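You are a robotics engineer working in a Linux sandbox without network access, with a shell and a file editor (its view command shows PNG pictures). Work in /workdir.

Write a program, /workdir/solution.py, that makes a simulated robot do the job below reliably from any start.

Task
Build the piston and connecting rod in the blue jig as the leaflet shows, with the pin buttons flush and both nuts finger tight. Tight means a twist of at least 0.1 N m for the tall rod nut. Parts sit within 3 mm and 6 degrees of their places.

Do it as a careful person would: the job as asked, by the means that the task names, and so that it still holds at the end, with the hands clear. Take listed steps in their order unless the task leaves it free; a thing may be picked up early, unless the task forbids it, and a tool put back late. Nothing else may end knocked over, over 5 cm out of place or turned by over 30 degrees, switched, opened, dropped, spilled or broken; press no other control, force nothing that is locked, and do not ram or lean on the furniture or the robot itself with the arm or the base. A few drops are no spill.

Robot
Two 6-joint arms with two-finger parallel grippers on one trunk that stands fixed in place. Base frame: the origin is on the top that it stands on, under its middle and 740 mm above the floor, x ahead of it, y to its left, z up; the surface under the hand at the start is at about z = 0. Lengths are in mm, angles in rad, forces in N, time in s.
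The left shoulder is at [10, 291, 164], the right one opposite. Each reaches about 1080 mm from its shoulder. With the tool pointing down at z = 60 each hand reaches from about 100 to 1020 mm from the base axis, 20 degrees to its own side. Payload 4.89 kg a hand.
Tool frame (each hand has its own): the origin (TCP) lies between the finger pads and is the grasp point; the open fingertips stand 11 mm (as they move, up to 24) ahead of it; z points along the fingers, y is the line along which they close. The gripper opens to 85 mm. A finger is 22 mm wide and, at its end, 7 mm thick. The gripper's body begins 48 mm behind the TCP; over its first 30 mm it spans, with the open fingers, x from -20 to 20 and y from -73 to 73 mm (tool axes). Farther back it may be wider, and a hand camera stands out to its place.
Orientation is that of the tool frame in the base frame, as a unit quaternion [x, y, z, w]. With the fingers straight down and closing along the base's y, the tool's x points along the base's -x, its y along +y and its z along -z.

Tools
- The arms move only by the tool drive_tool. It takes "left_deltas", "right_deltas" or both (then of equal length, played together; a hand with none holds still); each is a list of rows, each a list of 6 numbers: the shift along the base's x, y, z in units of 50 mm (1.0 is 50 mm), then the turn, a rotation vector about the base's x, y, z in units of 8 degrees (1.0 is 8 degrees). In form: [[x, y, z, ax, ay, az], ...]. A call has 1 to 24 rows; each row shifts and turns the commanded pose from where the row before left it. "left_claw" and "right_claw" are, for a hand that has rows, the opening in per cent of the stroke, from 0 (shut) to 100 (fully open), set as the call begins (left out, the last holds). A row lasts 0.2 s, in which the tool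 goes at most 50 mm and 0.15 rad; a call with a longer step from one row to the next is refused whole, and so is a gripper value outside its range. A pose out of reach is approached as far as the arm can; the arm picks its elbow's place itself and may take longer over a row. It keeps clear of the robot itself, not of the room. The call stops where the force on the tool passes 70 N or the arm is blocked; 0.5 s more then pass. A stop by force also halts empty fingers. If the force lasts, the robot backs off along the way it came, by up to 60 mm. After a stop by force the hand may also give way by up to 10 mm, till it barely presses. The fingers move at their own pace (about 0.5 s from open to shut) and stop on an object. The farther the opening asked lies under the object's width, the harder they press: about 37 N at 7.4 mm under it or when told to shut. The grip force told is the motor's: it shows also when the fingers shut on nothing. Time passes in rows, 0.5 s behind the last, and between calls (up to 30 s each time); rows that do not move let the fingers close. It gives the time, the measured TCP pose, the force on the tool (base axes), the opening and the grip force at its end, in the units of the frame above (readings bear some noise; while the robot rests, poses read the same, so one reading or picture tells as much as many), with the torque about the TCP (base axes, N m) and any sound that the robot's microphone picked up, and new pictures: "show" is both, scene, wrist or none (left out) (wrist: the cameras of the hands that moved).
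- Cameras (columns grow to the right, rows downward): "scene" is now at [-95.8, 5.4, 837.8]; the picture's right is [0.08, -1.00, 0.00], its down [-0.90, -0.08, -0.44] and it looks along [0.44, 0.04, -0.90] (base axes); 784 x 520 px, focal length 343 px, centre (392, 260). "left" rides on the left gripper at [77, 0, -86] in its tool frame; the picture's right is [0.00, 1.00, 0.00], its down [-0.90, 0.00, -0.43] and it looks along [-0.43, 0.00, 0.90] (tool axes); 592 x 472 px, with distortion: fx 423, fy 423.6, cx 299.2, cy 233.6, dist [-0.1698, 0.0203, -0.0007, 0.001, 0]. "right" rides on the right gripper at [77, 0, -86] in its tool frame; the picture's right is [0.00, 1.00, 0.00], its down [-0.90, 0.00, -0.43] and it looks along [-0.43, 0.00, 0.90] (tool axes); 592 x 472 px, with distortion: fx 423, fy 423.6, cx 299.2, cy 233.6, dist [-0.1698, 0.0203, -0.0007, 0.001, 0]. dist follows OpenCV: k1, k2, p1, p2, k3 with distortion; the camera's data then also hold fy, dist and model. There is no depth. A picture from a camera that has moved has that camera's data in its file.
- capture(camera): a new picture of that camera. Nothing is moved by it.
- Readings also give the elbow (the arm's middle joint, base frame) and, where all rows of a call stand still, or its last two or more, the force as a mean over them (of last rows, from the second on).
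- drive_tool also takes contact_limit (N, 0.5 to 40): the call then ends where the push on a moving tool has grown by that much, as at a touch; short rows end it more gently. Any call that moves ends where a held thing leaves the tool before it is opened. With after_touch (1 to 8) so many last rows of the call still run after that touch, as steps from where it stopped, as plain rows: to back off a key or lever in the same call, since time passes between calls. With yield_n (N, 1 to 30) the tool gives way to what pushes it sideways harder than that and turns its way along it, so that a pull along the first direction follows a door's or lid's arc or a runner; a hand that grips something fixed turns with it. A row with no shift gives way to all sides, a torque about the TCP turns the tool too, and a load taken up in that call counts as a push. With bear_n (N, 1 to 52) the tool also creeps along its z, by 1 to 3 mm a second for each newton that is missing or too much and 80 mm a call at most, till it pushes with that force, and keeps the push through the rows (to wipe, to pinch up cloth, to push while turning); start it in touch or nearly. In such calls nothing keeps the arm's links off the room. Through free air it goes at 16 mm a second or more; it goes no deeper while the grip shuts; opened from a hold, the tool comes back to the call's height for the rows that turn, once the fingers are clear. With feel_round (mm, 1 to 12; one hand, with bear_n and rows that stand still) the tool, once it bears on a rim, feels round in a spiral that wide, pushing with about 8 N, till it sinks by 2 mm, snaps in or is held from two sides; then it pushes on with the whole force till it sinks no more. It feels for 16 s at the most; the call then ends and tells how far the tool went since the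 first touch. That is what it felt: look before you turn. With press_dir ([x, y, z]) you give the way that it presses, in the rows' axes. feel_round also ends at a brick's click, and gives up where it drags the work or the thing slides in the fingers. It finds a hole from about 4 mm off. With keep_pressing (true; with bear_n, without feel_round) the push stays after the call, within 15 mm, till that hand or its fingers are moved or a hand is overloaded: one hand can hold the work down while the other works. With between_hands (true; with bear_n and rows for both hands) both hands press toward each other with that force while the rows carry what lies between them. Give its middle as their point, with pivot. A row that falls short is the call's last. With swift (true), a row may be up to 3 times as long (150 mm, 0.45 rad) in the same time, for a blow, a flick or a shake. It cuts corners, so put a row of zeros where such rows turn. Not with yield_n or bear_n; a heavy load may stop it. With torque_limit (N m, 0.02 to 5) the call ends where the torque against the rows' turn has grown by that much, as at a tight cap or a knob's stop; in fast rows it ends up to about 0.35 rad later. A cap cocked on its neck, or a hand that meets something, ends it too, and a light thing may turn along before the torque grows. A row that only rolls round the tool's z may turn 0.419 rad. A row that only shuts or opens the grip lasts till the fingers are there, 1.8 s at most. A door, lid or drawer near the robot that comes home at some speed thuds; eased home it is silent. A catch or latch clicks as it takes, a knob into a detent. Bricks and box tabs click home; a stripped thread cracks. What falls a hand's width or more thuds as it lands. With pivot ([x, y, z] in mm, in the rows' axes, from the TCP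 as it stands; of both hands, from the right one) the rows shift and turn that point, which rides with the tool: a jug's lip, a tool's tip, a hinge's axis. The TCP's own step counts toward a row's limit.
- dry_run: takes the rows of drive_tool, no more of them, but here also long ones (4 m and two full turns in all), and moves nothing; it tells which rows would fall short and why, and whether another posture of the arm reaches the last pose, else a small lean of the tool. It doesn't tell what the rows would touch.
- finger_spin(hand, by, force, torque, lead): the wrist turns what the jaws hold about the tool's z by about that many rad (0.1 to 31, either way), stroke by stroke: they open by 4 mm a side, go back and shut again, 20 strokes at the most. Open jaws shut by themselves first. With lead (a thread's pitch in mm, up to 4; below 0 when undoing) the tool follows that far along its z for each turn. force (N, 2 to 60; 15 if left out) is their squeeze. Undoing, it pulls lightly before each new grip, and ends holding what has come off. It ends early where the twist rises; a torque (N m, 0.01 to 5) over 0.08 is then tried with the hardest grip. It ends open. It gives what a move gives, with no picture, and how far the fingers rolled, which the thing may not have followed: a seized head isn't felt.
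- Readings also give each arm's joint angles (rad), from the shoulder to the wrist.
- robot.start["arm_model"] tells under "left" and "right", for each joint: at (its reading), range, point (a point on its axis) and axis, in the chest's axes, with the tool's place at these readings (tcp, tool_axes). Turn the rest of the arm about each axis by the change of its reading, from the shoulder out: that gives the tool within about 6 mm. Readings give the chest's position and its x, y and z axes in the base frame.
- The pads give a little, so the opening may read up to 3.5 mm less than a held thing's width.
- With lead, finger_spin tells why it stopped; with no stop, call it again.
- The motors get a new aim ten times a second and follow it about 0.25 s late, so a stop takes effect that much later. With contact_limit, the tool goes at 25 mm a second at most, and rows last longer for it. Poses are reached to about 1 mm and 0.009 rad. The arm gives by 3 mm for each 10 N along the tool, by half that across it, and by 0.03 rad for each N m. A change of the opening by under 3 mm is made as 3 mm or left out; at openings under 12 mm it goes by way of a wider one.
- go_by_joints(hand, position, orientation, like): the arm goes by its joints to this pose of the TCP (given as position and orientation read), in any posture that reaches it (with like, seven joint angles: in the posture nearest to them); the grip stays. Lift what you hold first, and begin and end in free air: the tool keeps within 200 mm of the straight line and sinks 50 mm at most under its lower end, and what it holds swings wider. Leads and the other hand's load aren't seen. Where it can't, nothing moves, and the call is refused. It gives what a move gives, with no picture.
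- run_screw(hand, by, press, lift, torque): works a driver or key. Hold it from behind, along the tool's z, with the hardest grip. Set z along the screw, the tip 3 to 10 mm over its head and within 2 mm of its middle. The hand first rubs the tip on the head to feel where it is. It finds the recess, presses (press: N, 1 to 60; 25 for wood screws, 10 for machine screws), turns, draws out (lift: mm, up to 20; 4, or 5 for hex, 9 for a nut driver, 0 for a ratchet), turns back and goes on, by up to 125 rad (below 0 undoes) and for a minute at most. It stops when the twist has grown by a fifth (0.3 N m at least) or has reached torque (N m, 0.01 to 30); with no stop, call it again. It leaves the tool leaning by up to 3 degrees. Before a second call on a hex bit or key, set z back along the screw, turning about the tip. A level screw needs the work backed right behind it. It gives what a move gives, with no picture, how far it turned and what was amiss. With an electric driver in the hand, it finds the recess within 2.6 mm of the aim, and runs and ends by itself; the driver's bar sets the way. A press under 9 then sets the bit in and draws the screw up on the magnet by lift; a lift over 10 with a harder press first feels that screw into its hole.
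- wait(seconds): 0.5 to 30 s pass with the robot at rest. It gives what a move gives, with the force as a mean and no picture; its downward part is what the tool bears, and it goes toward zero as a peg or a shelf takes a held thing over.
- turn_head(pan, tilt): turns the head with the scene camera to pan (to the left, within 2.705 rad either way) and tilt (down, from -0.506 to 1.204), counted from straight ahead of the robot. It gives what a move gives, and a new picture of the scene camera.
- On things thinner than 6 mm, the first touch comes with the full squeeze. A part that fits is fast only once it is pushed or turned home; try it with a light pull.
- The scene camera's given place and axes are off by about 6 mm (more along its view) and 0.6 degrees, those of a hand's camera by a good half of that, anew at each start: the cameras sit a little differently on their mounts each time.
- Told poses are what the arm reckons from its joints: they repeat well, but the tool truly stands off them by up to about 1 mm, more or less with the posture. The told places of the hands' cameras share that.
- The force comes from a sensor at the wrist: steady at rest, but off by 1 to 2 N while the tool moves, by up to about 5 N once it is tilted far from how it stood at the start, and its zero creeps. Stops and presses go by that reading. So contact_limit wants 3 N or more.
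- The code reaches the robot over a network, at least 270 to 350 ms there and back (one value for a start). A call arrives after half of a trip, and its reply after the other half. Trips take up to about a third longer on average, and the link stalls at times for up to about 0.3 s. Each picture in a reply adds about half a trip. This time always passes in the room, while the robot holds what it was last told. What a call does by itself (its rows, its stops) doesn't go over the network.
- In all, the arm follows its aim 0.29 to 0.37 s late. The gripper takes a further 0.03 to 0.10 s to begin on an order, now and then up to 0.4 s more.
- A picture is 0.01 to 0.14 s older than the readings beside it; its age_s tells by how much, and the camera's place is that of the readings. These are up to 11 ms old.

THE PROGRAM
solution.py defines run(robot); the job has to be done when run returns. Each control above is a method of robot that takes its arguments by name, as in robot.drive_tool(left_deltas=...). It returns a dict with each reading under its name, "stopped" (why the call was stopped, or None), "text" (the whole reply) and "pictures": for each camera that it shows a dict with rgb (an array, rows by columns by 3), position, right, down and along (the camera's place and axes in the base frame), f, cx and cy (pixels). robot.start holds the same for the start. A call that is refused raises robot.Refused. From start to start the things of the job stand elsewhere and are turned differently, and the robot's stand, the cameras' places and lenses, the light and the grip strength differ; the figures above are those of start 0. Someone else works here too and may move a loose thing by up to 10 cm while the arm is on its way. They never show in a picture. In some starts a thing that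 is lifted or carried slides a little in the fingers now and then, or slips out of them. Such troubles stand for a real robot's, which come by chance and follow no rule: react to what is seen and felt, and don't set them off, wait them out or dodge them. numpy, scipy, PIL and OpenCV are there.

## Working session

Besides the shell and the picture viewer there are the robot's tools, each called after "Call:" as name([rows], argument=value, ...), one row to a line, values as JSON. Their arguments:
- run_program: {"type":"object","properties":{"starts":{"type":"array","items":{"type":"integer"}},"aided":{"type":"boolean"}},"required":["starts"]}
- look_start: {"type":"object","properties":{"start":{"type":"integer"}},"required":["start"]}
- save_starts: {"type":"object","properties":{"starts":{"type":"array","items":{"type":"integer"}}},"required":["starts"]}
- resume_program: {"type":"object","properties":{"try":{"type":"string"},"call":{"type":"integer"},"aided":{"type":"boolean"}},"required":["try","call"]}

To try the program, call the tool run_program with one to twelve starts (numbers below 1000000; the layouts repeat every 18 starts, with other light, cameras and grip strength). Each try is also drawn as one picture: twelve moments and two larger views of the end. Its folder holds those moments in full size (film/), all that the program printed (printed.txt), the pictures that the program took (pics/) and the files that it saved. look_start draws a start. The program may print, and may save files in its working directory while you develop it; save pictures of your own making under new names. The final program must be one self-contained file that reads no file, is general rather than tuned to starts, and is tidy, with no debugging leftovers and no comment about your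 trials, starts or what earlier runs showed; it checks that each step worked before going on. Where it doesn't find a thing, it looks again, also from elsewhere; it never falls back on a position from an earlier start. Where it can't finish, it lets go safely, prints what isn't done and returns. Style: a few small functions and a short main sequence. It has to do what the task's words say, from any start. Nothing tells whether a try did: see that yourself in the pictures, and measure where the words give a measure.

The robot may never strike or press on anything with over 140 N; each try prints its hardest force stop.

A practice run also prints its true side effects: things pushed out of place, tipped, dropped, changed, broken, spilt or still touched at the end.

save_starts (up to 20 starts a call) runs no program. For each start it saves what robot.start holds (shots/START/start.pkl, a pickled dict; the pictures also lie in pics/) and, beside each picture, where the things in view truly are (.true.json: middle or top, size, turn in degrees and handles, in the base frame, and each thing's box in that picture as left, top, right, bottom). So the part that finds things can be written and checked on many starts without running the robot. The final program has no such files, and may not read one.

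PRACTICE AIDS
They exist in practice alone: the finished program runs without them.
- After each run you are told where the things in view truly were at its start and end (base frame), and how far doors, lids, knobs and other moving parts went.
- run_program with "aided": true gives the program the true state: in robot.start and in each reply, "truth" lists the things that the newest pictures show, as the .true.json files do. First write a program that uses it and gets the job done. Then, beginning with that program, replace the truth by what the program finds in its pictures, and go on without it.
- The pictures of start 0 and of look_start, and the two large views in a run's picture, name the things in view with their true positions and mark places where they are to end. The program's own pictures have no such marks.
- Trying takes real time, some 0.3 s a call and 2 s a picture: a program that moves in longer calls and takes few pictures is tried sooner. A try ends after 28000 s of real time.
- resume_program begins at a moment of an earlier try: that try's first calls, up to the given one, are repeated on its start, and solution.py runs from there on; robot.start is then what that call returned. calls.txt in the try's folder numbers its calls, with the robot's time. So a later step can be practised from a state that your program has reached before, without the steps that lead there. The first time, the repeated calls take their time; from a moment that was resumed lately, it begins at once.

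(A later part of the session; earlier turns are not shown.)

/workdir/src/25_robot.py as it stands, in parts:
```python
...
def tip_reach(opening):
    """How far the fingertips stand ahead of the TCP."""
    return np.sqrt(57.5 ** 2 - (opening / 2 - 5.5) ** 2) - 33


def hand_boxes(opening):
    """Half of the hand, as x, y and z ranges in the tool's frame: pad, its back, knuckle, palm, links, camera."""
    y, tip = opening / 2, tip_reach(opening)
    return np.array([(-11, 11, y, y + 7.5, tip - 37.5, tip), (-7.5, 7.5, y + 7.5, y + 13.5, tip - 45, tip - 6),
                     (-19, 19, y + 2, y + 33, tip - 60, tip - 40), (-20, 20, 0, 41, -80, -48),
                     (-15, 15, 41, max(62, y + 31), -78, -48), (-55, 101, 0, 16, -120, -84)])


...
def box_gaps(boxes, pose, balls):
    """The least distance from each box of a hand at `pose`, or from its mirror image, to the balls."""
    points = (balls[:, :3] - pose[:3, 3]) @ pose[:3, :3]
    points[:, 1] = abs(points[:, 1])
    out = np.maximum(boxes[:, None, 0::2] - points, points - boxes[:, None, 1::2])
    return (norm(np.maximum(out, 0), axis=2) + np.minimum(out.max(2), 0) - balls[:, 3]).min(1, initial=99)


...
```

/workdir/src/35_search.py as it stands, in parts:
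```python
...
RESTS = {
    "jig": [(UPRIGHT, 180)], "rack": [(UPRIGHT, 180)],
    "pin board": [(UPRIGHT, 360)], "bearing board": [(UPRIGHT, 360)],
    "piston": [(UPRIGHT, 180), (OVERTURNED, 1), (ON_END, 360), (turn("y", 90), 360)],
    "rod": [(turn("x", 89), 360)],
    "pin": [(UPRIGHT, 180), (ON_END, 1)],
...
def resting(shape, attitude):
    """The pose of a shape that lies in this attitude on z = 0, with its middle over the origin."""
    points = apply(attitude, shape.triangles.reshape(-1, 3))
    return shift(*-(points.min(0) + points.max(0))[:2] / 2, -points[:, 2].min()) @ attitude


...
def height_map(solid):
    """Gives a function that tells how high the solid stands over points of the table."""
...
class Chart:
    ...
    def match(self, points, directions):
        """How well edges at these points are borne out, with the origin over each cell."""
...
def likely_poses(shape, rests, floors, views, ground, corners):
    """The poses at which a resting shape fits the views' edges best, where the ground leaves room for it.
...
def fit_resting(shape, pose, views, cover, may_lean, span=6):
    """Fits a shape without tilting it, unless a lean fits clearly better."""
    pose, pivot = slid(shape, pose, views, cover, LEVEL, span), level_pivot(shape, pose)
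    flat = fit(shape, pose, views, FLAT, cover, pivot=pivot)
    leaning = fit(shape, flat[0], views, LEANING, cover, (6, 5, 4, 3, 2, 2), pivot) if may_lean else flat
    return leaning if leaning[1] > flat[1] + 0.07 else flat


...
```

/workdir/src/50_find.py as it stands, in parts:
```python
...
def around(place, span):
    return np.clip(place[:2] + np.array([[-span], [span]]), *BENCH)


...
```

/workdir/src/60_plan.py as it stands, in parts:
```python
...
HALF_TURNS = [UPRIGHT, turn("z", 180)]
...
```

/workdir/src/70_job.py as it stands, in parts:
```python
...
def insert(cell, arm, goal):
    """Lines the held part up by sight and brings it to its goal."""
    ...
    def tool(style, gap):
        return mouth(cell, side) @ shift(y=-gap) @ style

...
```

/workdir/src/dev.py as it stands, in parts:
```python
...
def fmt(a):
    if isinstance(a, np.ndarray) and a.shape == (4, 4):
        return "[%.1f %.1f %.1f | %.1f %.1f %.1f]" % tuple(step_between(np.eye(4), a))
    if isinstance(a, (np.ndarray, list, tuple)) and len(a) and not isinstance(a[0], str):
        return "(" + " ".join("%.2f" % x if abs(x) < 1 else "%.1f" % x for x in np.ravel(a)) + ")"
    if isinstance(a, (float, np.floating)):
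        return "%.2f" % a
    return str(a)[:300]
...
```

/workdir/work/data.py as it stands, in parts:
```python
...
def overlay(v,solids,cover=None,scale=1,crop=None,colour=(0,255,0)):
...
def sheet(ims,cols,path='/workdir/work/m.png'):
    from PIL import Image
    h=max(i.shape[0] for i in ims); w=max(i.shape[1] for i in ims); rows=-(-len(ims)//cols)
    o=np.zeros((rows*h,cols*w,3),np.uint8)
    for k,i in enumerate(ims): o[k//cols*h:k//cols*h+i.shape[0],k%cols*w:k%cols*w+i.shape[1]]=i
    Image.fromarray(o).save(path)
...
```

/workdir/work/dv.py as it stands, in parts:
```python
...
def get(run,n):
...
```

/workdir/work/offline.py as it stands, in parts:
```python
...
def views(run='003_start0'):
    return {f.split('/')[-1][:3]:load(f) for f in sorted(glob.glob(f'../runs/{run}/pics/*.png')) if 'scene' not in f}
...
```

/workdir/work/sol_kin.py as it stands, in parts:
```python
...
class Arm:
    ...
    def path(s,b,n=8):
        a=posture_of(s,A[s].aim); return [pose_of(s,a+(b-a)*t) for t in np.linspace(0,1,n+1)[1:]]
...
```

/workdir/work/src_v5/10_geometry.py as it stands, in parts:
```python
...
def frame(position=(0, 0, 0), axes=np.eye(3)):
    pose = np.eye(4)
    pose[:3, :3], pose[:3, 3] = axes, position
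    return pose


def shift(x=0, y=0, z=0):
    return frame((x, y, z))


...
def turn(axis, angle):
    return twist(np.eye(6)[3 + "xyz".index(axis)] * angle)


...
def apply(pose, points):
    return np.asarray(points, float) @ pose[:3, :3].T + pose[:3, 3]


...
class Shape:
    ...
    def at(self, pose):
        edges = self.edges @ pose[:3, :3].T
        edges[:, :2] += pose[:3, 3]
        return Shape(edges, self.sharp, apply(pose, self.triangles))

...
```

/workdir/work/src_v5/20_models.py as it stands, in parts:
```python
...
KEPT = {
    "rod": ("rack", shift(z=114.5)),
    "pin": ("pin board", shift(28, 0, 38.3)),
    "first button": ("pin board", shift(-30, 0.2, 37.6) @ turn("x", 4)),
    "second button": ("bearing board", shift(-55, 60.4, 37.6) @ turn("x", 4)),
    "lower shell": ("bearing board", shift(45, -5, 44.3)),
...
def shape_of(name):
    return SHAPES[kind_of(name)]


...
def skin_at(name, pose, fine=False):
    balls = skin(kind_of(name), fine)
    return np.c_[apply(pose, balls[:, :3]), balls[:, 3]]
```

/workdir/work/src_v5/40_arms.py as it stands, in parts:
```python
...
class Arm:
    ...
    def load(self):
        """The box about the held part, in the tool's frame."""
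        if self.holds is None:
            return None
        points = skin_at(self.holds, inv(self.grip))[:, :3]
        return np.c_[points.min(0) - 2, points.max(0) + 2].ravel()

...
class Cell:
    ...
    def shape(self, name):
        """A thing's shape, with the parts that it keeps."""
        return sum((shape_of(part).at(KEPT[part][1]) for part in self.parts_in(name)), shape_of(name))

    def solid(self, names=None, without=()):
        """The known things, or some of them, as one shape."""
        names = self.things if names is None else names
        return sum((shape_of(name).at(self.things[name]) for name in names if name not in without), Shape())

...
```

```bash
cd /workdir; cat > work/t_btn.py <<'E'
import sys,glob,pickle,json,numpy as np
sys.path.insert(0,'/workdir'); import solution as S
from numpy.linalg import inv
np.set_printoptions(precision=2,suppress=True,linewidth=200)
rel={'pin board':[], 'bearing board':[]}; pins=[]
for d in sorted(glob.glob('shots/*'))+sorted(glob.glob('runs/02[026]*')):
    ts=[]
    if d.startswith('shots'):
        for f in glob.glob(d+'/**/*.true.json',recursive=True):
            j=json.load(open(f)); ts+= j if isinstance(j,list) else j.get('things',[])
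    else:
        for f in sorted(glob.glob(d+'/views/*.pkl'))[:16]: ts+=pickle.load(open(f,'rb'))['truth']
    for b in rel:
        B=[t for t in ts if t.get('name')==b]
        if not B: continue
        P=S.frame(np.r_[B[0]['centre'][:2],0])@S.turn('z',B[0]['yaw']-90)
        for t in ts:
            if t.get('name')=='pin button':
                c=S.apply(inv(P),t['centre'])
                if np.linalg.norm(c)<120: rel[b].append(np.r_[c,t['tilt']]); break
for b in rel: a=np.array(rel[b]); print(b,len(a),a.mean(0),a.std(0))
for n in ('first button','second button'): print(S.apply(S.KEPT[n][1],(0,8.5,0)))
E
python3 work/t_btn.py; grep -h -A3 "take .* button" runs/026_start{45,47,48,50,51}/log.txt | grep -E "take|confirm" | cut -c1-110 | sed 's/  */ /g'; grep -h "in hand .*button\|sighted piston" runs/026_start{45,47,48,50,51}/log.txt | cut -c1-110
```

```text
pin board 22 [-29.73   7.68  38.    94.  ] [0.28 0.28 0.   0.  ]
bearing board 22 [ 54.77 -67.71  38.    94.  ] [0.66 0.56 0.   0.  ]
[-30.     8.68  38.19]
[-55.    68.88  38.19]
 389.8 take first button left [-0.0 -10.6 18.2 | -123.4 123.4 8.1] 28 8.50 (11.5 7.5)
 389.8 confirm pin board [-0.7 1.0 0.1 | -0.0 0.0 -0.1] 0.81
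 389.8 confirm first button [-0.4 -0.1 0.0 | -0.0 -0.0 -0.3] 0.71
 462.6 take second button right [9.1 -10.6 15.8 | 111.0 -114.9 -37.7] 28 8.50 (32.1 7.5)
 462.6 confirm bearing board [-0.1 1.0 0.8 | 0.0 0.0 0.1] 0.60
 462.6 confirm second button [-0.3 0.2 0.0 | -0.0 -0.0 -0.2] 0.70
 325.6 take first button left [-9.1 -10.6 15.8 | -109.5 105.7 -21.8] 28 8.50 (32.1 7.5)
 325.6 confirm pin board [1.9 1.5 0.2 | -0.0 -0.0 -0.6] 0.86
 325.6 confirm first button [-0.1 -0.1 -0.0 | -0.0 -0.0 -0.1] 0.78
 397.4 take second button right [-0.0 -10.6 18.2 | -123.4 123.4 8.1] 28 8.50 (11.5 7.5)
 397.4 confirm bearing board [-0.2 0.4 0.6 | -0.0 -0.0 -0.1] 0.75
 397.4 confirm second button [-0.2 -0.1 0.0 | -0.0 -0.0 -0.1] 0.79
 311.2 take first button left [-9.1 -10.6 15.8 | -109.5 105.7 -21.8] 28 8.50 (32.1 7.5)
 311.2 confirm pin board [0.9 1.5 0.2 | -0.0 0.0 -0.4] 0.80
 311.2 confirm first button [-0.3 -0.0 -0.0 | -0.0 -0.0 -0.3] 0.74
 410.6 take first button right [-0.0 35.5 -0.0 | 69.3 -69.3 69.3] 21.60 60 (0.00 0.00)
 410.6 confirm first button [0.2 -0.0 -1.0 | 0.0 -0.1 -0.0] 0.58
 453.4 take first button left [-0.0 35.5 0.0 | 90.0 0.0 0.0] 21.60 60 (0.56 0.00)
 453.4 confirm first button [-0.8 -0.0 1.0 | 0.0 -0.0 0.0] 0.61
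 485.8 take first button left [-0.0 35.5 0.0 | 90.0 0.0 0.0] 21.60 60 (0.50 0.00)
 485.8 confirm first button [0.1 -0.0 -0.1 | -0.0 0.1 -0.0] 0.64
 514.7 take first button left [-0.0 35.5 0.0 | 90.0 0.0 0.0] 21.60 60 (0.32 0.00)
 514.7 confirm first button [-0.0 -0.0 -0.0 | -0.0 0.1 -0.0] 0.46
 553.1 take first button left [0.0 35.5 -0.0 | -0.0 -127.3 127.3] 21.60 60 (0.14 0.00)
 553.1 confirm first button [1.9 0.0 -0.3 | 0.0 -0.0 0.0] 0.53
 591.9 take first button left [-0.0 35.5 0.0 | 90.0 0.0 0.0] 21.60 60 (1.1 0.00)
 591.9 confirm first button [-1.6 0.0 0.2 | -0.0 -0.1 0.0] 0.49
 627.5 take first button left [-0.0 35.5 0.0 | 90.0 0.0 0.0] 21.60 60 (0.47 0.00)
 627.5 confirm first button [-0.1 -0.0 0.1 | 0.0 -0.1 0.0] 0.59
 666.0 take first button left [0.0 35.5 -0.0 | -0.0 -127.3 127.3] 21.60 60 (0.28 0.00)
 666.0 confirm first button [3.1 0.0 -0.6 | 0.0 -0.0 -0.0] 0.55
 711.9 take first button left [-0.0 35.5 0.0 | 90.0 0.0 0.0] 21.60 60 (0.89 0.00)
 711.9 confirm first button [-2.1 0.0 -0.1 | -0.0 -0.0 0.0] 0.48
 750.5 take first button left [-0.0 35.5 0.0 | 90.0 0.0 0.0] 21.60 60 (0.32 0.00)
 750.5 confirm first button [-0.1 -0.0 -0.4 | -0.0 0.0 0.0] 0.39
 781.4 take first button left [-0.0 35.5 0.0 | 90.0 0.0 0.0] 21.60 60 (0.31 0.00)
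 781.4 confirm first button [0.1 -0.0 0.0 | 0.0 -0.3 0.0] 0.34
 297.4 take first button left [-0.0 -10.6 18.2 | -123.4 123.4 8.1] 28 8.50 (11.5 7.5)
 297.4 confirm pin board [0.9 0.2 0.0 | 0.0 0.0 0.2] 0.82
 297.4 confirm first button [-0.1 -0.1 0.0 | -0.0 -0.0 -0.2] 0.84
 370.0 take second button right [9.1 -10.6 15.8 | 111.0 -114.9 -37.7] 28 8.50 (32.1 7.5)
 370.0 confirm bearing board [0.5 0.6 0.5 | 0.0 0.0 -0.0] 0.63
 370.0 confirm second button [-0.3 -0.0 0.0 | -0.0 -0.0 -0.0] 0.74
 323.6 take first button left [-9.1 -10.6 15.8 | -109.5 105.7 -21.8] 28 8.50 (32.1 7.5)
 323.6 confirm pin board [0.4 1.4 0.1 | 0.0 0.0 -0.1] 0.88
 323.6 confirm first button [-0.0 -0.0 0.0 | -0.0 -0.0 -0.1] 0.74
 395.4 take second button right [9.1 -10.6 15.8 | 111.0 -114.9 -37.7] 28 8.50 (32.1 7.5)
 395.4 confirm bearing board [0.4 0.9 0.6 | 0.0 0.0 -0.0] 0.59
 395.4 confirm second button [-0.3 0.1 0.0 | -0.0 -0.0 -0.1] 0.73
 305.2 sighted piston [-3.3 1.5 -0.0 | 0.0 -0.0 -0.6] 0.47
 404.2 in hand first button (-0.01 0.02 -0.45 -0.37 0.01 -0.04) -> (-0.02 0.00 -0.36) 0.64
 404.2 sighted piston [-0.2 0.8 0.1 | -0.0 0.0 -1.1] 0.71
 480.9 in hand second button (0.02 0.35 0.35 -0.03 -0.00 -0.07) -> (0.04 0.01 0.65) 0.44
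 480.9 sighted piston [-0.1 -1.7 0.1 | 0.0 -0.0 -0.3] 0.68
 260.2 sighted piston [0.2 -0.1 -0.0 | 0.0 0.0 0.1] 0.17
 339.4 in hand first button (0.05 -0.40 0.18 1.1 -0.01 0.21) -> (0.11 -0.00 0.21) 0.55
 339.4 sighted piston [0.3 0.7 0.0 | -0.0 0.0 0.2] 0.70
 408.7 in hand second button (-0.02 -0.38 -0.83 -0.78 0.00 0.08) -> (-0.05 -0.01 -1.4) 0.53
 408.7 sighted piston [0.5 -0.8 0.0 | 0.0 0.0 -0.3] 0.62
 255.5 sighted piston [-0.2 0.4 0.0 | -0.0 -0.0 -0.4] 0.43
 329.0 in hand first button (-0.02 0.00 -0.07 0.93 0.00 -0.08) -> (-0.05 0.00 -0.34) 0.45
 329.0 sighted piston [0.0 0.1 0.0 | 0.0 0.0 -0.3] 0.61
 426.2 in hand first button (0.02 0.23 -0.16 -0.47 -0.06 0.00) -> (0.03 0.01 -0.37) 0.52
 469.1 in hand first button (0.25 -0.01 -0.05 -0.06 -1.1 -0.00) -> (0.01 -0.02 0.54) 0.52
 497.9 in hand first button (0.88 0.04 0.58 0.06 -0.97 -0.00) -> (0.03 0.04 2.0) 0.47
 527.7 in hand first button (0.95 -0.02 0.57 -0.03 -1.2 -0.00) -> (0.03 -0.04 2.1) 0.44
 569.6 in hand first button (-0.34 0.01 0.05 0.01 1.3 -0.01) -> (-0.01 0.03 0.81) 0.50
 607.8 in hand first button (0.76 0.04 0.30 0.06 -1.7 -0.00) -> (0.02 0.04 1.7) 0.52
 639.6 in hand first button (0.38 -0.00 0.04 -0.03 -1.7 0.01) -> (0.01 -0.01 0.92) 0.50
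 685.5 in hand first button (0.91 0.01 -0.02 -0.04 1.6 -0.00) -> (0.01 -0.01 -0.93) 0.55
 728.2 in hand first button (0.23 0.01 -0.02 0.02 -1.3 -0.01) -> (0.01 0.01 0.60) 0.49
 762.8 in hand first button (-0.07 -0.02 -0.12 -0.03 -0.82 -0.00) -> (-0.00 -0.03 -0.03) 0.49
 795.6 in hand first button (-0.50 -0.01 -0.40 0.01 -0.61 -0.00) -> (-0.01 -0.00 -0.95) 0.51
 240.6 sighted piston [0.1 0.8 0.0 | -0.0 0.0 0.1] 0.35
 312.4 in hand first button (0.02 -0.33 0.48 0.59 -0.00 0.10) -> (0.05 -0.01 0.58) 0.55
 312.4 sighted piston [0.2 -0.2 -0.0 | 0.0 -0.0 -0.4] 0.67
 389.0 in hand second button (-0.03 2.6 -4.2 -0.31 -0.01 0.10) -> (-0.06 -0.01 -1.8) 0.62
 389.0 sighted piston [0.4 -0.9 0.1 | 0.0 0.0 0.3] 0.68
 269.7 sighted piston [-0.2 0.6 0.0 | -0.0 -0.0 -0.2] 0.47
 341.6 in hand first button (-0.00 -0.19 0.01 1.1 0.00 0.10) -> (0.03 0.00 -0.14) 0.61
 341.6 sighted piston [-0.1 0.1 0.0 | 0.0 -0.0 -0.8] 0.72
 410.8 in hand second button (0.05 4.0 -3.3 -1.1 0.00 -0.12) -> (0.09 0.00 -0.13) 0.60
 410.8 sighted piston [0.1 -0.7 0.0 | 0.0 0.0 -0.1] 0.61
```

```bash
cd /workdir; python3 - <<'E'
import sys; sys.path.insert(0,'/workdir/work'); from dv import *
ims=[]
for run,n in (('026_start45',30),('026_start47',26),('026_start48',28),('026_start47',29),('026_start42',29),('026_start39',29)):
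    v,d=get(run,n); sol=S.shape_of('button').at(v.tool@np.linalg.inv(d['grip']))+S.shape_of('piston').at(d['things']['piston'])
    ims.append(overlay(v,[sol],None,3.3,(S.apply(v.tool,(-14,0,20)),65))[::-1,::-1])
sheet(ims,3)
E
```

```text
(no output)
```

View /workdir/work/m.png

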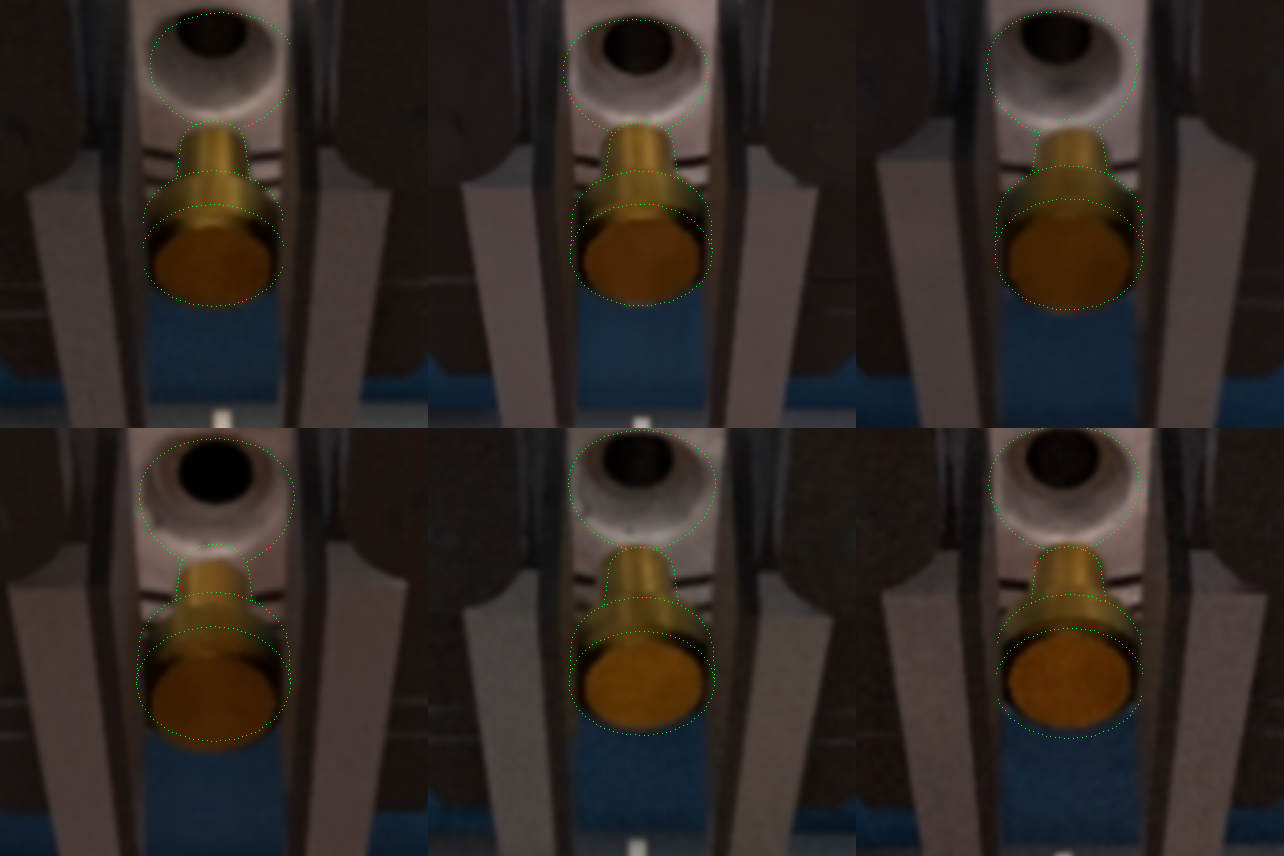

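```bash
cd /workdir; for f in $(grep -l "left the tool" runs/*/moves.txt); do echo "== $f"; grep -B3 "left the tool" $f | sed 's/  */ /g; s/miss ([^)]*)//; s/BORE.*//' | cut -c1-130; done; echo; awk '$1>1060 && $1<1072' runs/026_start50/moves.txt | sed 's/  */ /g' | cut -c1-170; grep "press -1" runs/026_start50/log.txt | tail -1; awk '$1>869 && $1<904' runs/026_start45/moves.txt | sed 's/  */ /g; s/miss ([^)]*)//; s/BORE.*//' | cut -c1-130 | tail -5; python3 work/dv.py 026_start45 44,45,46 -n -c 3
```

```text
== runs/022_start19/moves.txt
 470.8 right n1 [377.9 -16.6 30.0 | -45.0 173.6 0.4]  F (-0.20 -0.60 0.70) w 13.6 
 472.6 right n4 [377.6 -16.8 44.4 | -45.0 173.6 0.4]  F (0.00 -1.3 -0.80) w 13.6 {'contact_limit': 20} 
 475.4 right n5 [377.0 -17.1 229.6 | -44.3 173.6 -0.2]  F (0.00 -1.2 -0.40) w 13.6 
 476.9 right n13 [298.5 -49.4 228.0 | -78.4 158.0 8.3]  F (0.70 -0.60 0.60) w 0.0 stopped in row 4 (right hand): the held thing le
== runs/026_start40/moves.txt
 247.3 left n6 [271.1 -69.2 80.7 | 177.5 30.1 -1.8]  F (0.80 -0.50 -0.20) w 56.0 {'contact_limit': 7} stopped in row 6 (left hand)
 248.6 left n1 [270.9 -68.1 83.6 | 177.5 30.1 -2.0]  F (-0.10 0.10 -1.3) w 56.0 
 251.8 left n24 [272.0 -67.7 122.4 | 177.4 30.0 -1.4]  F (-0.20 -0.10 -1.4) w 56.0 {'contact_limit': 25} stopped in row 12 (left h
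 254.0 left n3 [271.7 -68.0 240.4 | 177.2 30.0 -1.6]  F (-0.10 0.70 -0.30) w 0.0 stopped in row 3 (left hand): the held thing left
== runs/026_start45/moves.txt
 639.7 right n1 [344.6 -351.7 54.3 | 180.0 -4.1 0.0]  F (0.10 -0.30 1.2) w 25.2 
 641.5 right n4 [344.6 -351.8 69.0 | 179.9 -4.9 0.0]  F (-0.30 -0.40 -0.80) w 25.2 {'contact_limit': 20} 
 644.6 right n5 [344.6 -351.8 259.4 | 179.9 -4.9 0.0]  F (-0.50 -0.30 -0.60) w 25.2 
 647.5 right n24 [352.6 -295.2 259.7 | 150.9 97.9 -0.2]  F (-0.30 -0.90 -0.30) w 0.0 stopped in row 9 (right hand): the held thing
== runs/026_start51/moves.txt
 793.6 right n1 [178.4 21.6 30.9 | 178.8 1.3 12.9]  F (0.40 -0.40 0.40) w 29.7 
 794.7 right n1 [178.2 20.4 32.0 | 178.8 1.3 12.9]  F (-0.10 0.00 0.00) w 29.7 
 796.0 right n1 [178.3 20.7 33.2 | 179.4 1.3 13.1]  F (0.40 0.30 2.7) w 14.9 
 797.5 right n4 [178.2 20.4 43.0 | 178.7 0.5 13.1]  F (0.40 -0.10 -0.10) w 0.0 {'contact_limit': 20} stopped in row 4 (right hand)

1060.5 left n1 [509.4 441.3 521.9 | 31.1 -177.1 0.2] miss (-0.20 -0.07 -0.12 -0.08 0.10 -0.09) F (-0.40 0.70 -0.40) w 6.6 BORE pis -0.0 pin -3.0 but -24.0
1064.9 left n17 [270.7 111.7 78.0 | 110.8 110.3 -29.3] miss (-0.39 -0.02 0.25 0.26 -0.14 -0.20) F (0.40 0.60 0.60) w 6.6 BORE pis -0.0 pin -3.0 but -24.0
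1069.5 left n19 [271.6 81.3 77.7 | 110.4 110.4 -29.6] miss (0.53 6.6 -0.05 0.00 -0.00 0.02) F (-0.70 0.00 -0.20) w 5.9 {'contact_limit': 7} stopped in row 19 (left hand):
1071.9 left n7 [270.8 110.4 77.9 | 110.4 110.4 -29.6] miss (-0.29 -1.3 0.15 0.00 0.00 0.00) F (-0.10 0.30 0.30) w 5.9 {'contact_limit': 25} BORE pis -0.0 pin 1.0 but -18.
1069.5 press -1 0 [-0.0 -21.2 14.8 | -110.4 110.4 29.6] 3.58 (-0.70 0.00 -0.20) True BORE pis -0.0 pin 1.0 but -18.0
 869.3 right n18 [301.6 -323.6 177.9 | -87.7 152.3 3.9]  F (-1.2 -0.20 0.90) w 84.8 
 888.6 right n10 [560.0 -277.9 327.2 | 119.6 -119.2 15.5]  F (0.30 -0.50 -0.10) w 84.8 
 893.3 right n12 [223.6 -174.8 327.2 | 148.6 -85.8 19.5]  F (0.60 -0.70 -0.20) w 84.8 
 898.2 right n14 [-164.8 -176.3 327.0 | -168.6 -45.1 -22.5]  F (0.00 -1.1 0.30) w 84.8 
 902.5 right n1 [-164.7 -176.4 346.6 | -168.6 -45.1 -22.4]  F (-0.10 -0.60 -0.20) w 84.8 {'contact_limit': 15} 
```

View /workdir/work/m.png

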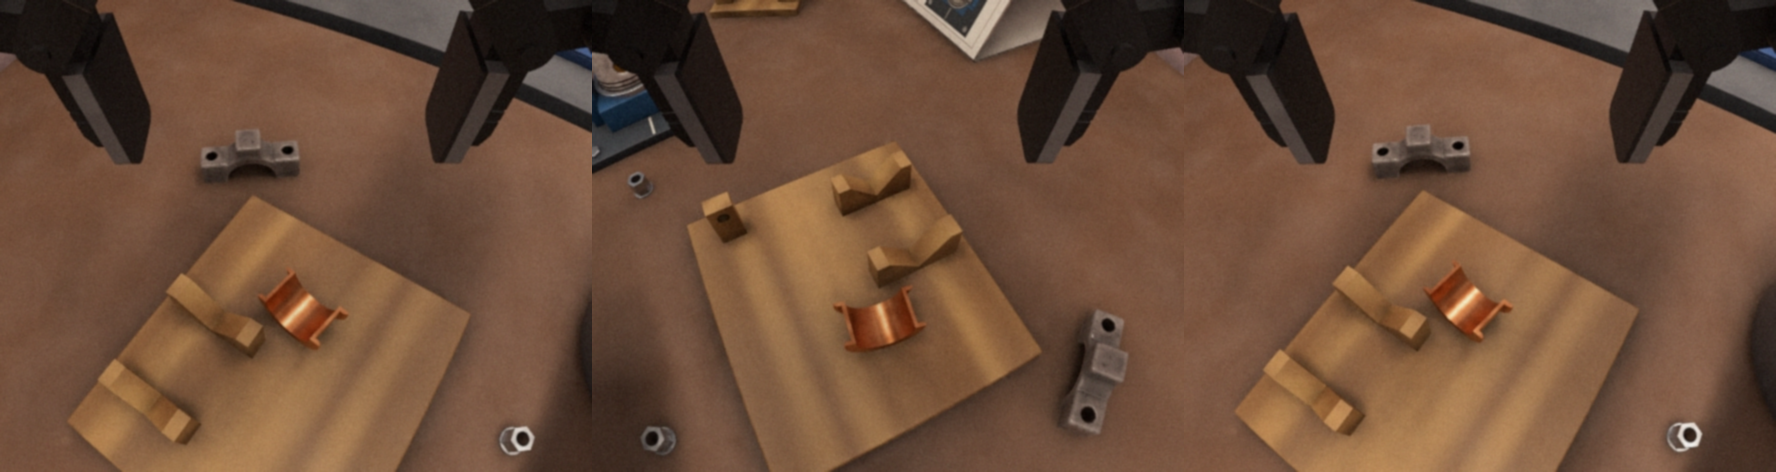

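```bash
cd /workdir; python3 - <<'E'
import pickle,glob
out=[]
for f in sorted(glob.glob('runs/026_start45/views/*.pkl'))[42:80]:
    d=pickle.load(open(f,'rb'))
    out+=['%s:%s t%s y%s'%(f[-6:-4],[int(x) for x in t['centre']],t['tilt'],t['yaw']) for t in d['truth'] if t['name']=='bearing shell' and t['centre'][2]<100]
print(' '.join(out[:6]+out[-3:]))
E
for s in 47 50 51; do echo "-- $s: $(grep "=====" runs/026_start$s/log.txt | tail -7 | awk '{printf "%s %s; ", $1,$3}')"; awk '$1>440' runs/026_start$s/moves.txt | grep "BORE.*but" | sed 's/^ *\([0-9.]*\) .*BORE/\1/; s/pis //; s/pin //; s/but //g' | uniq -f1 | tr '\n' '|' | cut -c1-900; echo; done
```

```text
43:[306, -325, 24] t7 y-103.0 44:[306, -325, 24] t7 y-103.0 45:[306, -325, 24] t7 y-103.0 46:[306, -325, 24] t7 y-103.0 47:[306, -325, 24] t7 y-103.0 48:[306, -325, 24] t7 y-103.0 78:[306, -325, 24] t7 y-103.0 79:[306, -325, 24] t7 y-103.0 80:[306, -325, 24] t7 y-103.0
-- 47: 443.1 lower; 488.6 gauge; 520.9 upper; 570.8 cap; 609.5 first; 752.7 second; 971.7 pressing; 
440.9 -0.5 -0.5 -18.5 18.5|465.3 -0.5 -0.5 -18.5|517.0 -0.5 0.5 -18.5|622.0 -0.5 0.5 -18.5 18.5|636.4 -0.5 0.5 -18.5|663.4 0.5 0.5 -18.5|679.8 0.5 -0.5 -19.5|778.7 0.5 -0.5 -19.5 19.5|813.5 0.5 -0.5 -19.5|821.7 0.5 0.5 -19.5|826.6 0.5 -0.5 -19.5|860.5 0.5 -1.5 -19.5|864.5 0.5 -0.5 -19.5|868.9 0.5 -1.5 -19.5|873.3 0.5 -0.5 -19.5|889.3 0.5 -1.5 -19.5|926.8 0.5 -1.5 -20.5|988.7 1.5 3.5 -15.5|1001.1 0.5 1.5 -17.5|1011.0 0.5 1.5 -17.5 19.5|

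-- 50: 420.9 lower; 465.1 gauge; 497.7 upper; 548.6 cap; 666.0 first; 868.1 second; 1052.3 pressing; 
440.6 -1.0 -1.0 -20.0 17.0|444.3 -1.0 -1.0 -20.0|476.9 -1.0 -1.0 -20.0 17.0|487.7 -1.0 -1.0 -20.0|693.1 -1.0 -1.0 -20.0 17.0|698.9 -1.0 -1.0 -20.0|775.9 1.0 -0.0 -19.0|780.3 -0.0 -1.0 -20.0|784.3 1.0 -0.0 -20.0|789.1 -0.0 -1.0 -20.0|794.3 -0.0 -0.0 -20.0|798.5 -0.0 -1.0 -20.0|802.7 -0.0 -0.0 -20.0|806.9 -0.0 -1.0 -20.0|819.5 1.0 -0.0 -20.0|824.3 -0.0 -1.0 -20.0|828.2 1.0 -1.0 -20.0|832.3 -0.0 -1.0 -20.0|836.2 1.0 -1.0 -21.0|840.4 -0.0 -2.0 -21.0|844.4 -0.0 -1.0 -21.0|865.3 -0.0 -2.0 -21.0|991.4 -0.0 -1.0 -21.0|995.5 -0.0 -2.0 -21.0|1049.5 -0.0 -3.0 -24.0|1069.5 -0.0 1.0 -18.0|1086.3 -0.0 1.0 20.0|1108.7 -0.0 1.0 -18.0|1155.3 -0.0 1.0 20.0|1178.1 -0.0 1.0 -18.0|1239.5 -0.0 1.0 20.0|1274.3 -0.0 1.0 -18.0 20.0|1301.7 -0.0 1.0 -18.0|1341.2 -0.0 1.0 -18.0 20.0|1348.9 -0.0 1.0 -18.0|

-- 51: 441.8 lower; 491.2 gauge; 522.5 upper; 562.3 cap; 602.5 first; 769.7 second; 1109.5 pressing; 
441.8 -0.4 -1.4 -20.4 17.6|462.7 -0.4 -1.4 -20.4|593.5 -0.4 -1.4 -20.4 17.6|636.5 -0.4 -1.4 -20.4|677.9 -0.4 -0.4 -19.4|695.1 -0.4 0.6 -19.4|699.7 -0.4 -0.4 -19.4|720.7 -0.4 0.6 -18.4|724.7 -0.4 -0.4 -18.4|728.6 -0.4 0.6 -18.4|736.8 -0.4 1.6 -18.4|740.9 -0.4 0.6 -18.4|778.7 -0.4 0.6 -18.4 19.6|786.2 -0.4 0.6 -18.4|1012.1 -0.4 0.6 -18.4 19.6|1127.2 0.6 2.6 -16.4 20.6|1141.7 -0.4 0.6 -18.4 18.6|
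```

```bash
cd /workdir; awk '$1>154 && $1<176' runs/026_start40/moves.txt | sed 's/  */ /g; s/stopped in.*//' | cut -c1-150; grep -h "take piston" runs/0[12][0-9]_*/log.txt | cut -c9-90 | sort | uniq -c; python3 - <<'E'
import sys; sys.path.insert(0,'/workdir/work'); from dv import *
from numpy.linalg import inv
v,d=get('026_start40',18); J=d['things']['jig']
tool=J@S.shift(z=36)@d['grip']
things={k:p for k,p in d['things'].items()}
for dz in (0,3,5,8):
  for same in S.HALF_TURNS[:1]:
    t=S.shift(z=dz)@tool
    print(dz,{n:np.round(S.box_gaps(S.hand_boxes(56),t,S.skin_at(n,p,True)),1).tolist() for n,p in things.items() if n in('jig','cap')})
print(S.fmt(inv(J)@tool), S.tip_reach(56))
E
python3 work/dv.py 026_start40 18,19,20 -n -c 3
```

```text
 154.1 left n12 [273.8 -69.2 199.8 | 177.0 31.3 -0.5] miss (0.55 -0.14 -0.15 -0.29 0.30 0.01) F (-0.10 0.70 -0.60) w 56.0 
 156.6 left n1 [272.7 -69.1 200.3 | -177.2 -30.6 -0.4] miss (-0.15 0.26 -0.05 0.08 0.01 -0.03) F (0.30 0.30 -1.0) w 56.0 
 162.5 left n24 [273.0 -69.5 110.9 | -177.2 -30.6 -0.4] miss (0.15 -0.14 1.2 0.08 0.01 -0.03) F (-0.60 0.20 -0.60) w 56.0 {'contact_limit': 7} 
 165.4 left n10 [272.3 -69.7 81.9 | -177.2 -30.6 -0.4] miss (-0.55 -0.34 11.6 0.08 0.01 -0.03) F (0.00 0.20 -0.60) w 56.0 {'contact_limit': 7} 
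 166.6 left n1 [273.0 -69.7 84.6 | -177.2 -30.6 -0.4] miss (0.70 -0.00 -0.30 0.00 0.00 0.00) F (0.10 0.40 -1.2) w 56.0 
 168.3 left n5 [273.5 -68.0 82.9 | -177.2 -30.6 -0.4] miss (-0.02 0.01 12.6 0.08 0.01 -0.03) F (-0.20 0.30 -1.1) w 56.0 {'contact_limit': 7} 
 169.6 left n1 [273.4 -68.2 86.0 | -177.2 -30.6 -0.4] miss (-0.10 -0.20 0.10 0.00 0.00 0.00) F (0.30 0.50 -0.90) w 56.0 
 171.3 left n5 [274.2 -69.3 82.2 | -177.2 -30.6 -0.2] miss (-0.14 -0.03 11.9 0.06 0.12 -0.03) F (-1.3 0.50 0.90) w 56.0 {'contact_limit': 7} 
 172.6 left n1 [274.6 -69.1 85.0 | -177.2 -30.6 -0.4] miss (0.40 0.20 -0.20 0.02 -0.11 -0.00) F (-0.20 0.60 -1.4) w 56.0 
 174.2 left n5 [274.0 -70.1 82.4 | -177.0 -30.6 -0.2] miss (0.33 0.51 12.1 0.18 0.14 -0.03) F (-1.3 0.80 0.20) w 56.0 {'contact_limit': 7} 
 175.5 left n1 [274.2 -70.7 86.0 | 177.2 30.6 0.2] miss (0.20 -0.60 0.60 -0.56 -0.10 -0.00) F (0.00 0.80 -1.7) w 56.0 
      1 ake piston left [-0.0 -0.0 41.9 | -177.3 -31.3 -0.0] 70 10.00 (0.17 0.00)
      6 ake piston left [-0.0 0.0 41.9 | 180.0 0.0 0.0] 70 0.00 (0.00 0.00)
      7 ake piston left [0.0 -0.0 41.9 | -0.0 -180.0 -0.0] 70 0.00 (0.00 0.00)
      2 ake piston left [0.0 -0.0 49.9 | -180.0 0.0 0.0] 70 0.00 (0.00 0.00)
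      1 ake piston left [0.0 -0.0 49.9 | -180.0 0.0 0.0] 70 0.00 (0.15 0.00)
      1 ake piston left [0.0 0.0 41.9 | 31.3 -177.3 0.0] 70 10.00 (0.00 0.00)
      1 ake piston left [0.0 0.0 49.9 | 177.3 31.3 -0.0] 70 10.00 (0.00 0.00)
      4 ake piston right [-0.0 0.0 41.9 | 180.0 0.0 0.0] 70 0.00 (0.00 0.00)
      4 ake piston right [0.0 -0.0 41.9 | -0.0 -180.0 -0.0] 70 0.00 (0.00 0.00)
0 {'jig': [16.1, 21.5, 6.5, 3.4, 16.8, 19.1], 'cap': [40.9, 45.7, 61.3, 86.3, 88.3, 99.0]}
3 {'jig': [16.7, 21.5, 6.0, 3.4, 16.8, 22.1], 'cap': [41.9, 47.7, 63.9, 89.1, 91.1, 99.0]}
5 {'jig': [16.7, 21.5, 5.8, 3.4, 16.8, 24.1], 'cap': [42.7, 48.6, 65.7, 91.0, 92.9, 99.0]}
8 {'jig': [16.7, 20.9, 5.7, 3.4, 16.8, 27.1], 'cap': [44.1, 50.2, 68.4, 93.8, 95.7, 99.0]}
[-0.0 0.0 77.9 | 31.3 -177.3 0.0] 19.91502622129181
```

View /workdir/work/m.png

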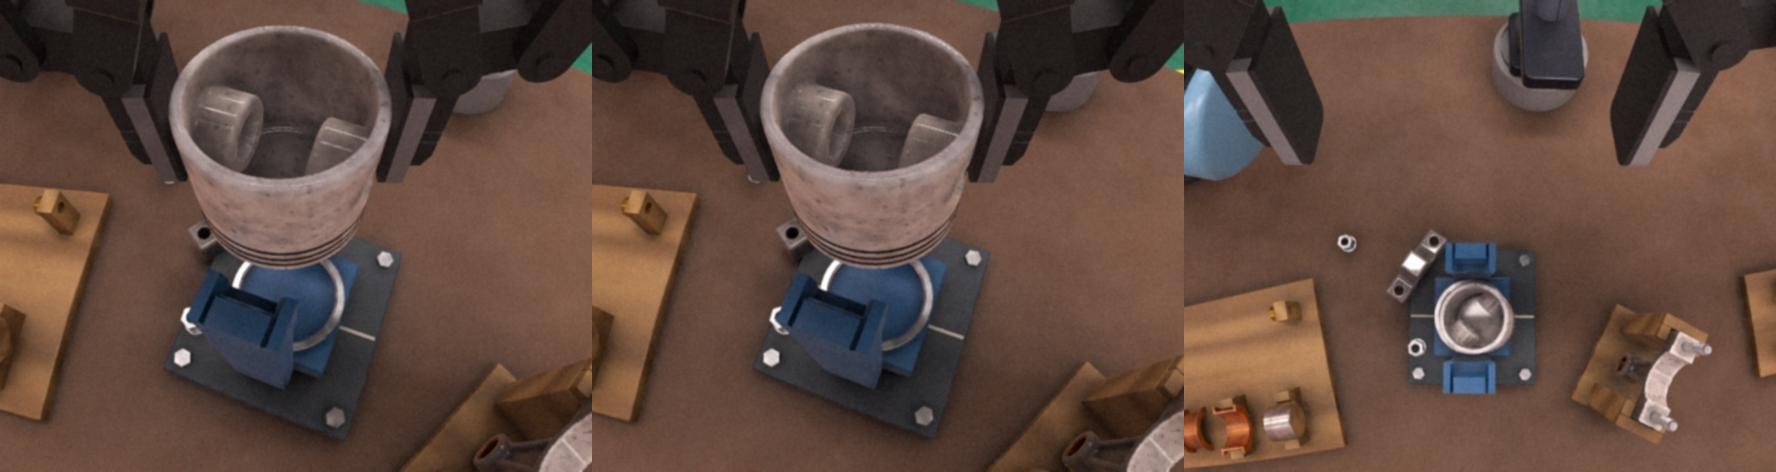

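```bash
cd /workdir; python3 - <<'E'
import re,glob,collections
D=collections.defaultdict(list)
for f in sorted(glob.glob('runs/02[26]_*/log.txt')):
    last=None
    for l in open(f):
        m=re.match(r' *[\d.]+ feed ([a-z ]+) \(([^)]*)\) (\S+)',l)
        if m and 'start40' not in f:
            k=m.group(1).replace('first ','').replace('second ','') ; v='%.1f'%float(m.group(3))
            if m.group(2).replace('-','')=='0.00 0.00 0.00': D[k].append(v)
            else: D[k][-1]+='>'+v
for k,v in D.items(): print(k,' '.join(v))
E
grep -h "inspect" runs/026_*/log.txt | awk '{k=$3; if($3=="first"||$3=="second"||$3=="lower"||$3=="upper")k=$4; a[k]=a[k]" "$NF} END{for(k in a)print k,a[k]}'
```

```text
piston 0.9 -0.7 1.1 0.7 4.2>1.0 -2.8 -0.2 -0.2 5.5>6.3>6.8>6.1>4.3>1.5 -1.3 0.8 4.0>0.6 -0.2 2.8>4.1>4.8>4.3>4.6>3.7>-0.7
rod 0.3 8.1>8.2>8.8>7.8>0.1 0.5 7.8>10.2>10.2>1.4 0.5 -3.6 4.7>6.4>2.9>3.2>-3.6 3.0>3.7>5.2>3.6>-3.2 0.8 0.2 8.0>8.9>11.2>9.8>1.1 1.0 6.5>8.5>7.0>7.0>-0.7 0.1 0.1 0.8
pin -3.9 26.3>-3.8 24.7>-3.7 20.3>-5.3 23.9>-3.9 6.0>6.2>6.0>6.3>6.2>5.8>3.9>-3.1 -3.7 26.3>9.4>-3.8 5.0>-4.5 10.3>11.1>9.7>9.3>12.0>13.9>14.6>14.6>-3.3 -6.6 -4.4 -4.6 -4.4
button -2.6 -2.9 -2.6 -1.2 -2.5 -1.2 -1.9 -2.8 -1.1 -0.7 -2.5 -0.2 2.1>0.8 -2.9 -4.0 -1.4 -1.8 -1.6 -1.5 2.9>1.5 -3.1 -1.3 -2.4 -2.2
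lower shell -1.4 -0.9 0.8 -0.5 1.3 -1.0 0.3 0.5
gauge 1.2 -0.2 0.5 -0.8 -1.9 -1.4 -1.1 0.6
upper shell 0.9 -0.8 1.1 0.3 1.5 1.6 0.9
cap 0.7 32.5>33.4>1.7 1.1 -0.3 -0.5 0.3 -0.9
nut -1.4 2.1>1.8 0.2 0.1 0.9 -0.2 0.2 -1.1 1.6 -0.3 3.8>4.5>0.6 0.3 0.8
gauge  0.75 0.57 0.58 0.50
rod  0.75 0.73 0.75 0.71 0.72 0.69 0.77 0.76
cap  0.58 0.77 0.41 0.61 0.57
nut  0.81 0.80 0.75 0.59 0.55 0.50 0.71 0.82
piston  0.78 0.85 0.82 0.69 0.85 0.86 0.84 0.74
shell  0.53 0.52 0.60 0.52 0.67 0.54 0.55
button  0.50 0.56 0.37 0.38 0.66 0.57 0.56 0.52 0.59 0.50 0.56 0.63 0.52 0.65 0.57 0.60 0.63 0.66 0.65 0.58 0.60 0.62 0.49 0.51 0.61 0.65 0.38 0.59 0.49 0.37 0.39
```

```bash
cd /workdir; cat > /tmp/t.py <<'E'
import sys; sys.path.insert(0,'/workdir/work'); from dv import *
from numpy.linalg import inv
vs=[get('026_start45',n) for n in (44,45,46)]; d=vs[0][1]; views=[v for v,_ in vs]
cover=solid(d); shape=S.shape_of('shell'); print(S.fmt(d['things']['bearing board']))
for roll in (-7,0,7):
    p=S.shift(306,-325,12)@S.turn('z',-13)@S.resting(shape,S.turn('y',roll))
    for lean in (False,True):
        q=S.fit_resting(shape,p,views[1:],cover,lean); print(roll,lean,S.fmt(q[0]),'%.2f'%q[1])
g=S.height_map(cover+S.FEET)
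for p,h in S.likely_poses(shape,S.RESTS['shell'],(0,11),views[1:],g,S.around(np.array([306,-325,0.]),20)): print(S.fmt(p),h)
best=S.fit_resting(shape,p,views[1:],cover,True)[0]
p=S.shift(306,-325,12)@S.turn('z',-13)@S.resting(shape,S.turn('y',0))
sheet([overlay(v,[shape.at(p)],None,4,(p[:3,3],60))[::-1,::-1] for v in views[1:]],2)
E
OMP_NUM_THREADS=1 python3 /tmp/t.py
```

```text
[302.6 -289.6 0.7 | 0.0 0.0 -2.9]
-7 False [306.7 -325.5 35.2 | -0.8 -7.0 -13.5] 0.45
-7 True [307.2 -325.8 36.0 | 0.6 6.0 -13.0] 0.57
0 False [306.9 -325.6 35.3 | -0.0 0.0 -13.1] 0.47
0 True [307.2 -325.8 36.1 | 0.6 6.3 -13.0] 0.57
7 False [307.2 -325.8 36.0 | 0.8 7.0 -12.9] 0.56
7 True [307.2 -325.8 36.0 | 0.8 7.0 -12.9] 0.56
[302.5 -327.0 11.0 | 142.4 110.1 0.0] 0.1
[302.5 -325.5 34.5 | 0.0 0.0 75.4] 0.0
[311.5 -328.5 11.0 | 142.4 110.1 0.0] 0.1
[319.3 -328.2 23.6 | 83.1 40.7 40.7] 0.1
[304.7 -324.6 23.6 | 87.0 27.3 27.3] 0.1
[301.0 -318.0 11.0 | 130.5 123.9 0.0] 0.1
[319.9 -328.6 23.6 | 61.8 79.8 79.8] 0.1
[305.0 -326.8 23.6 | 51.2 92.0 92.0] 0.1
```

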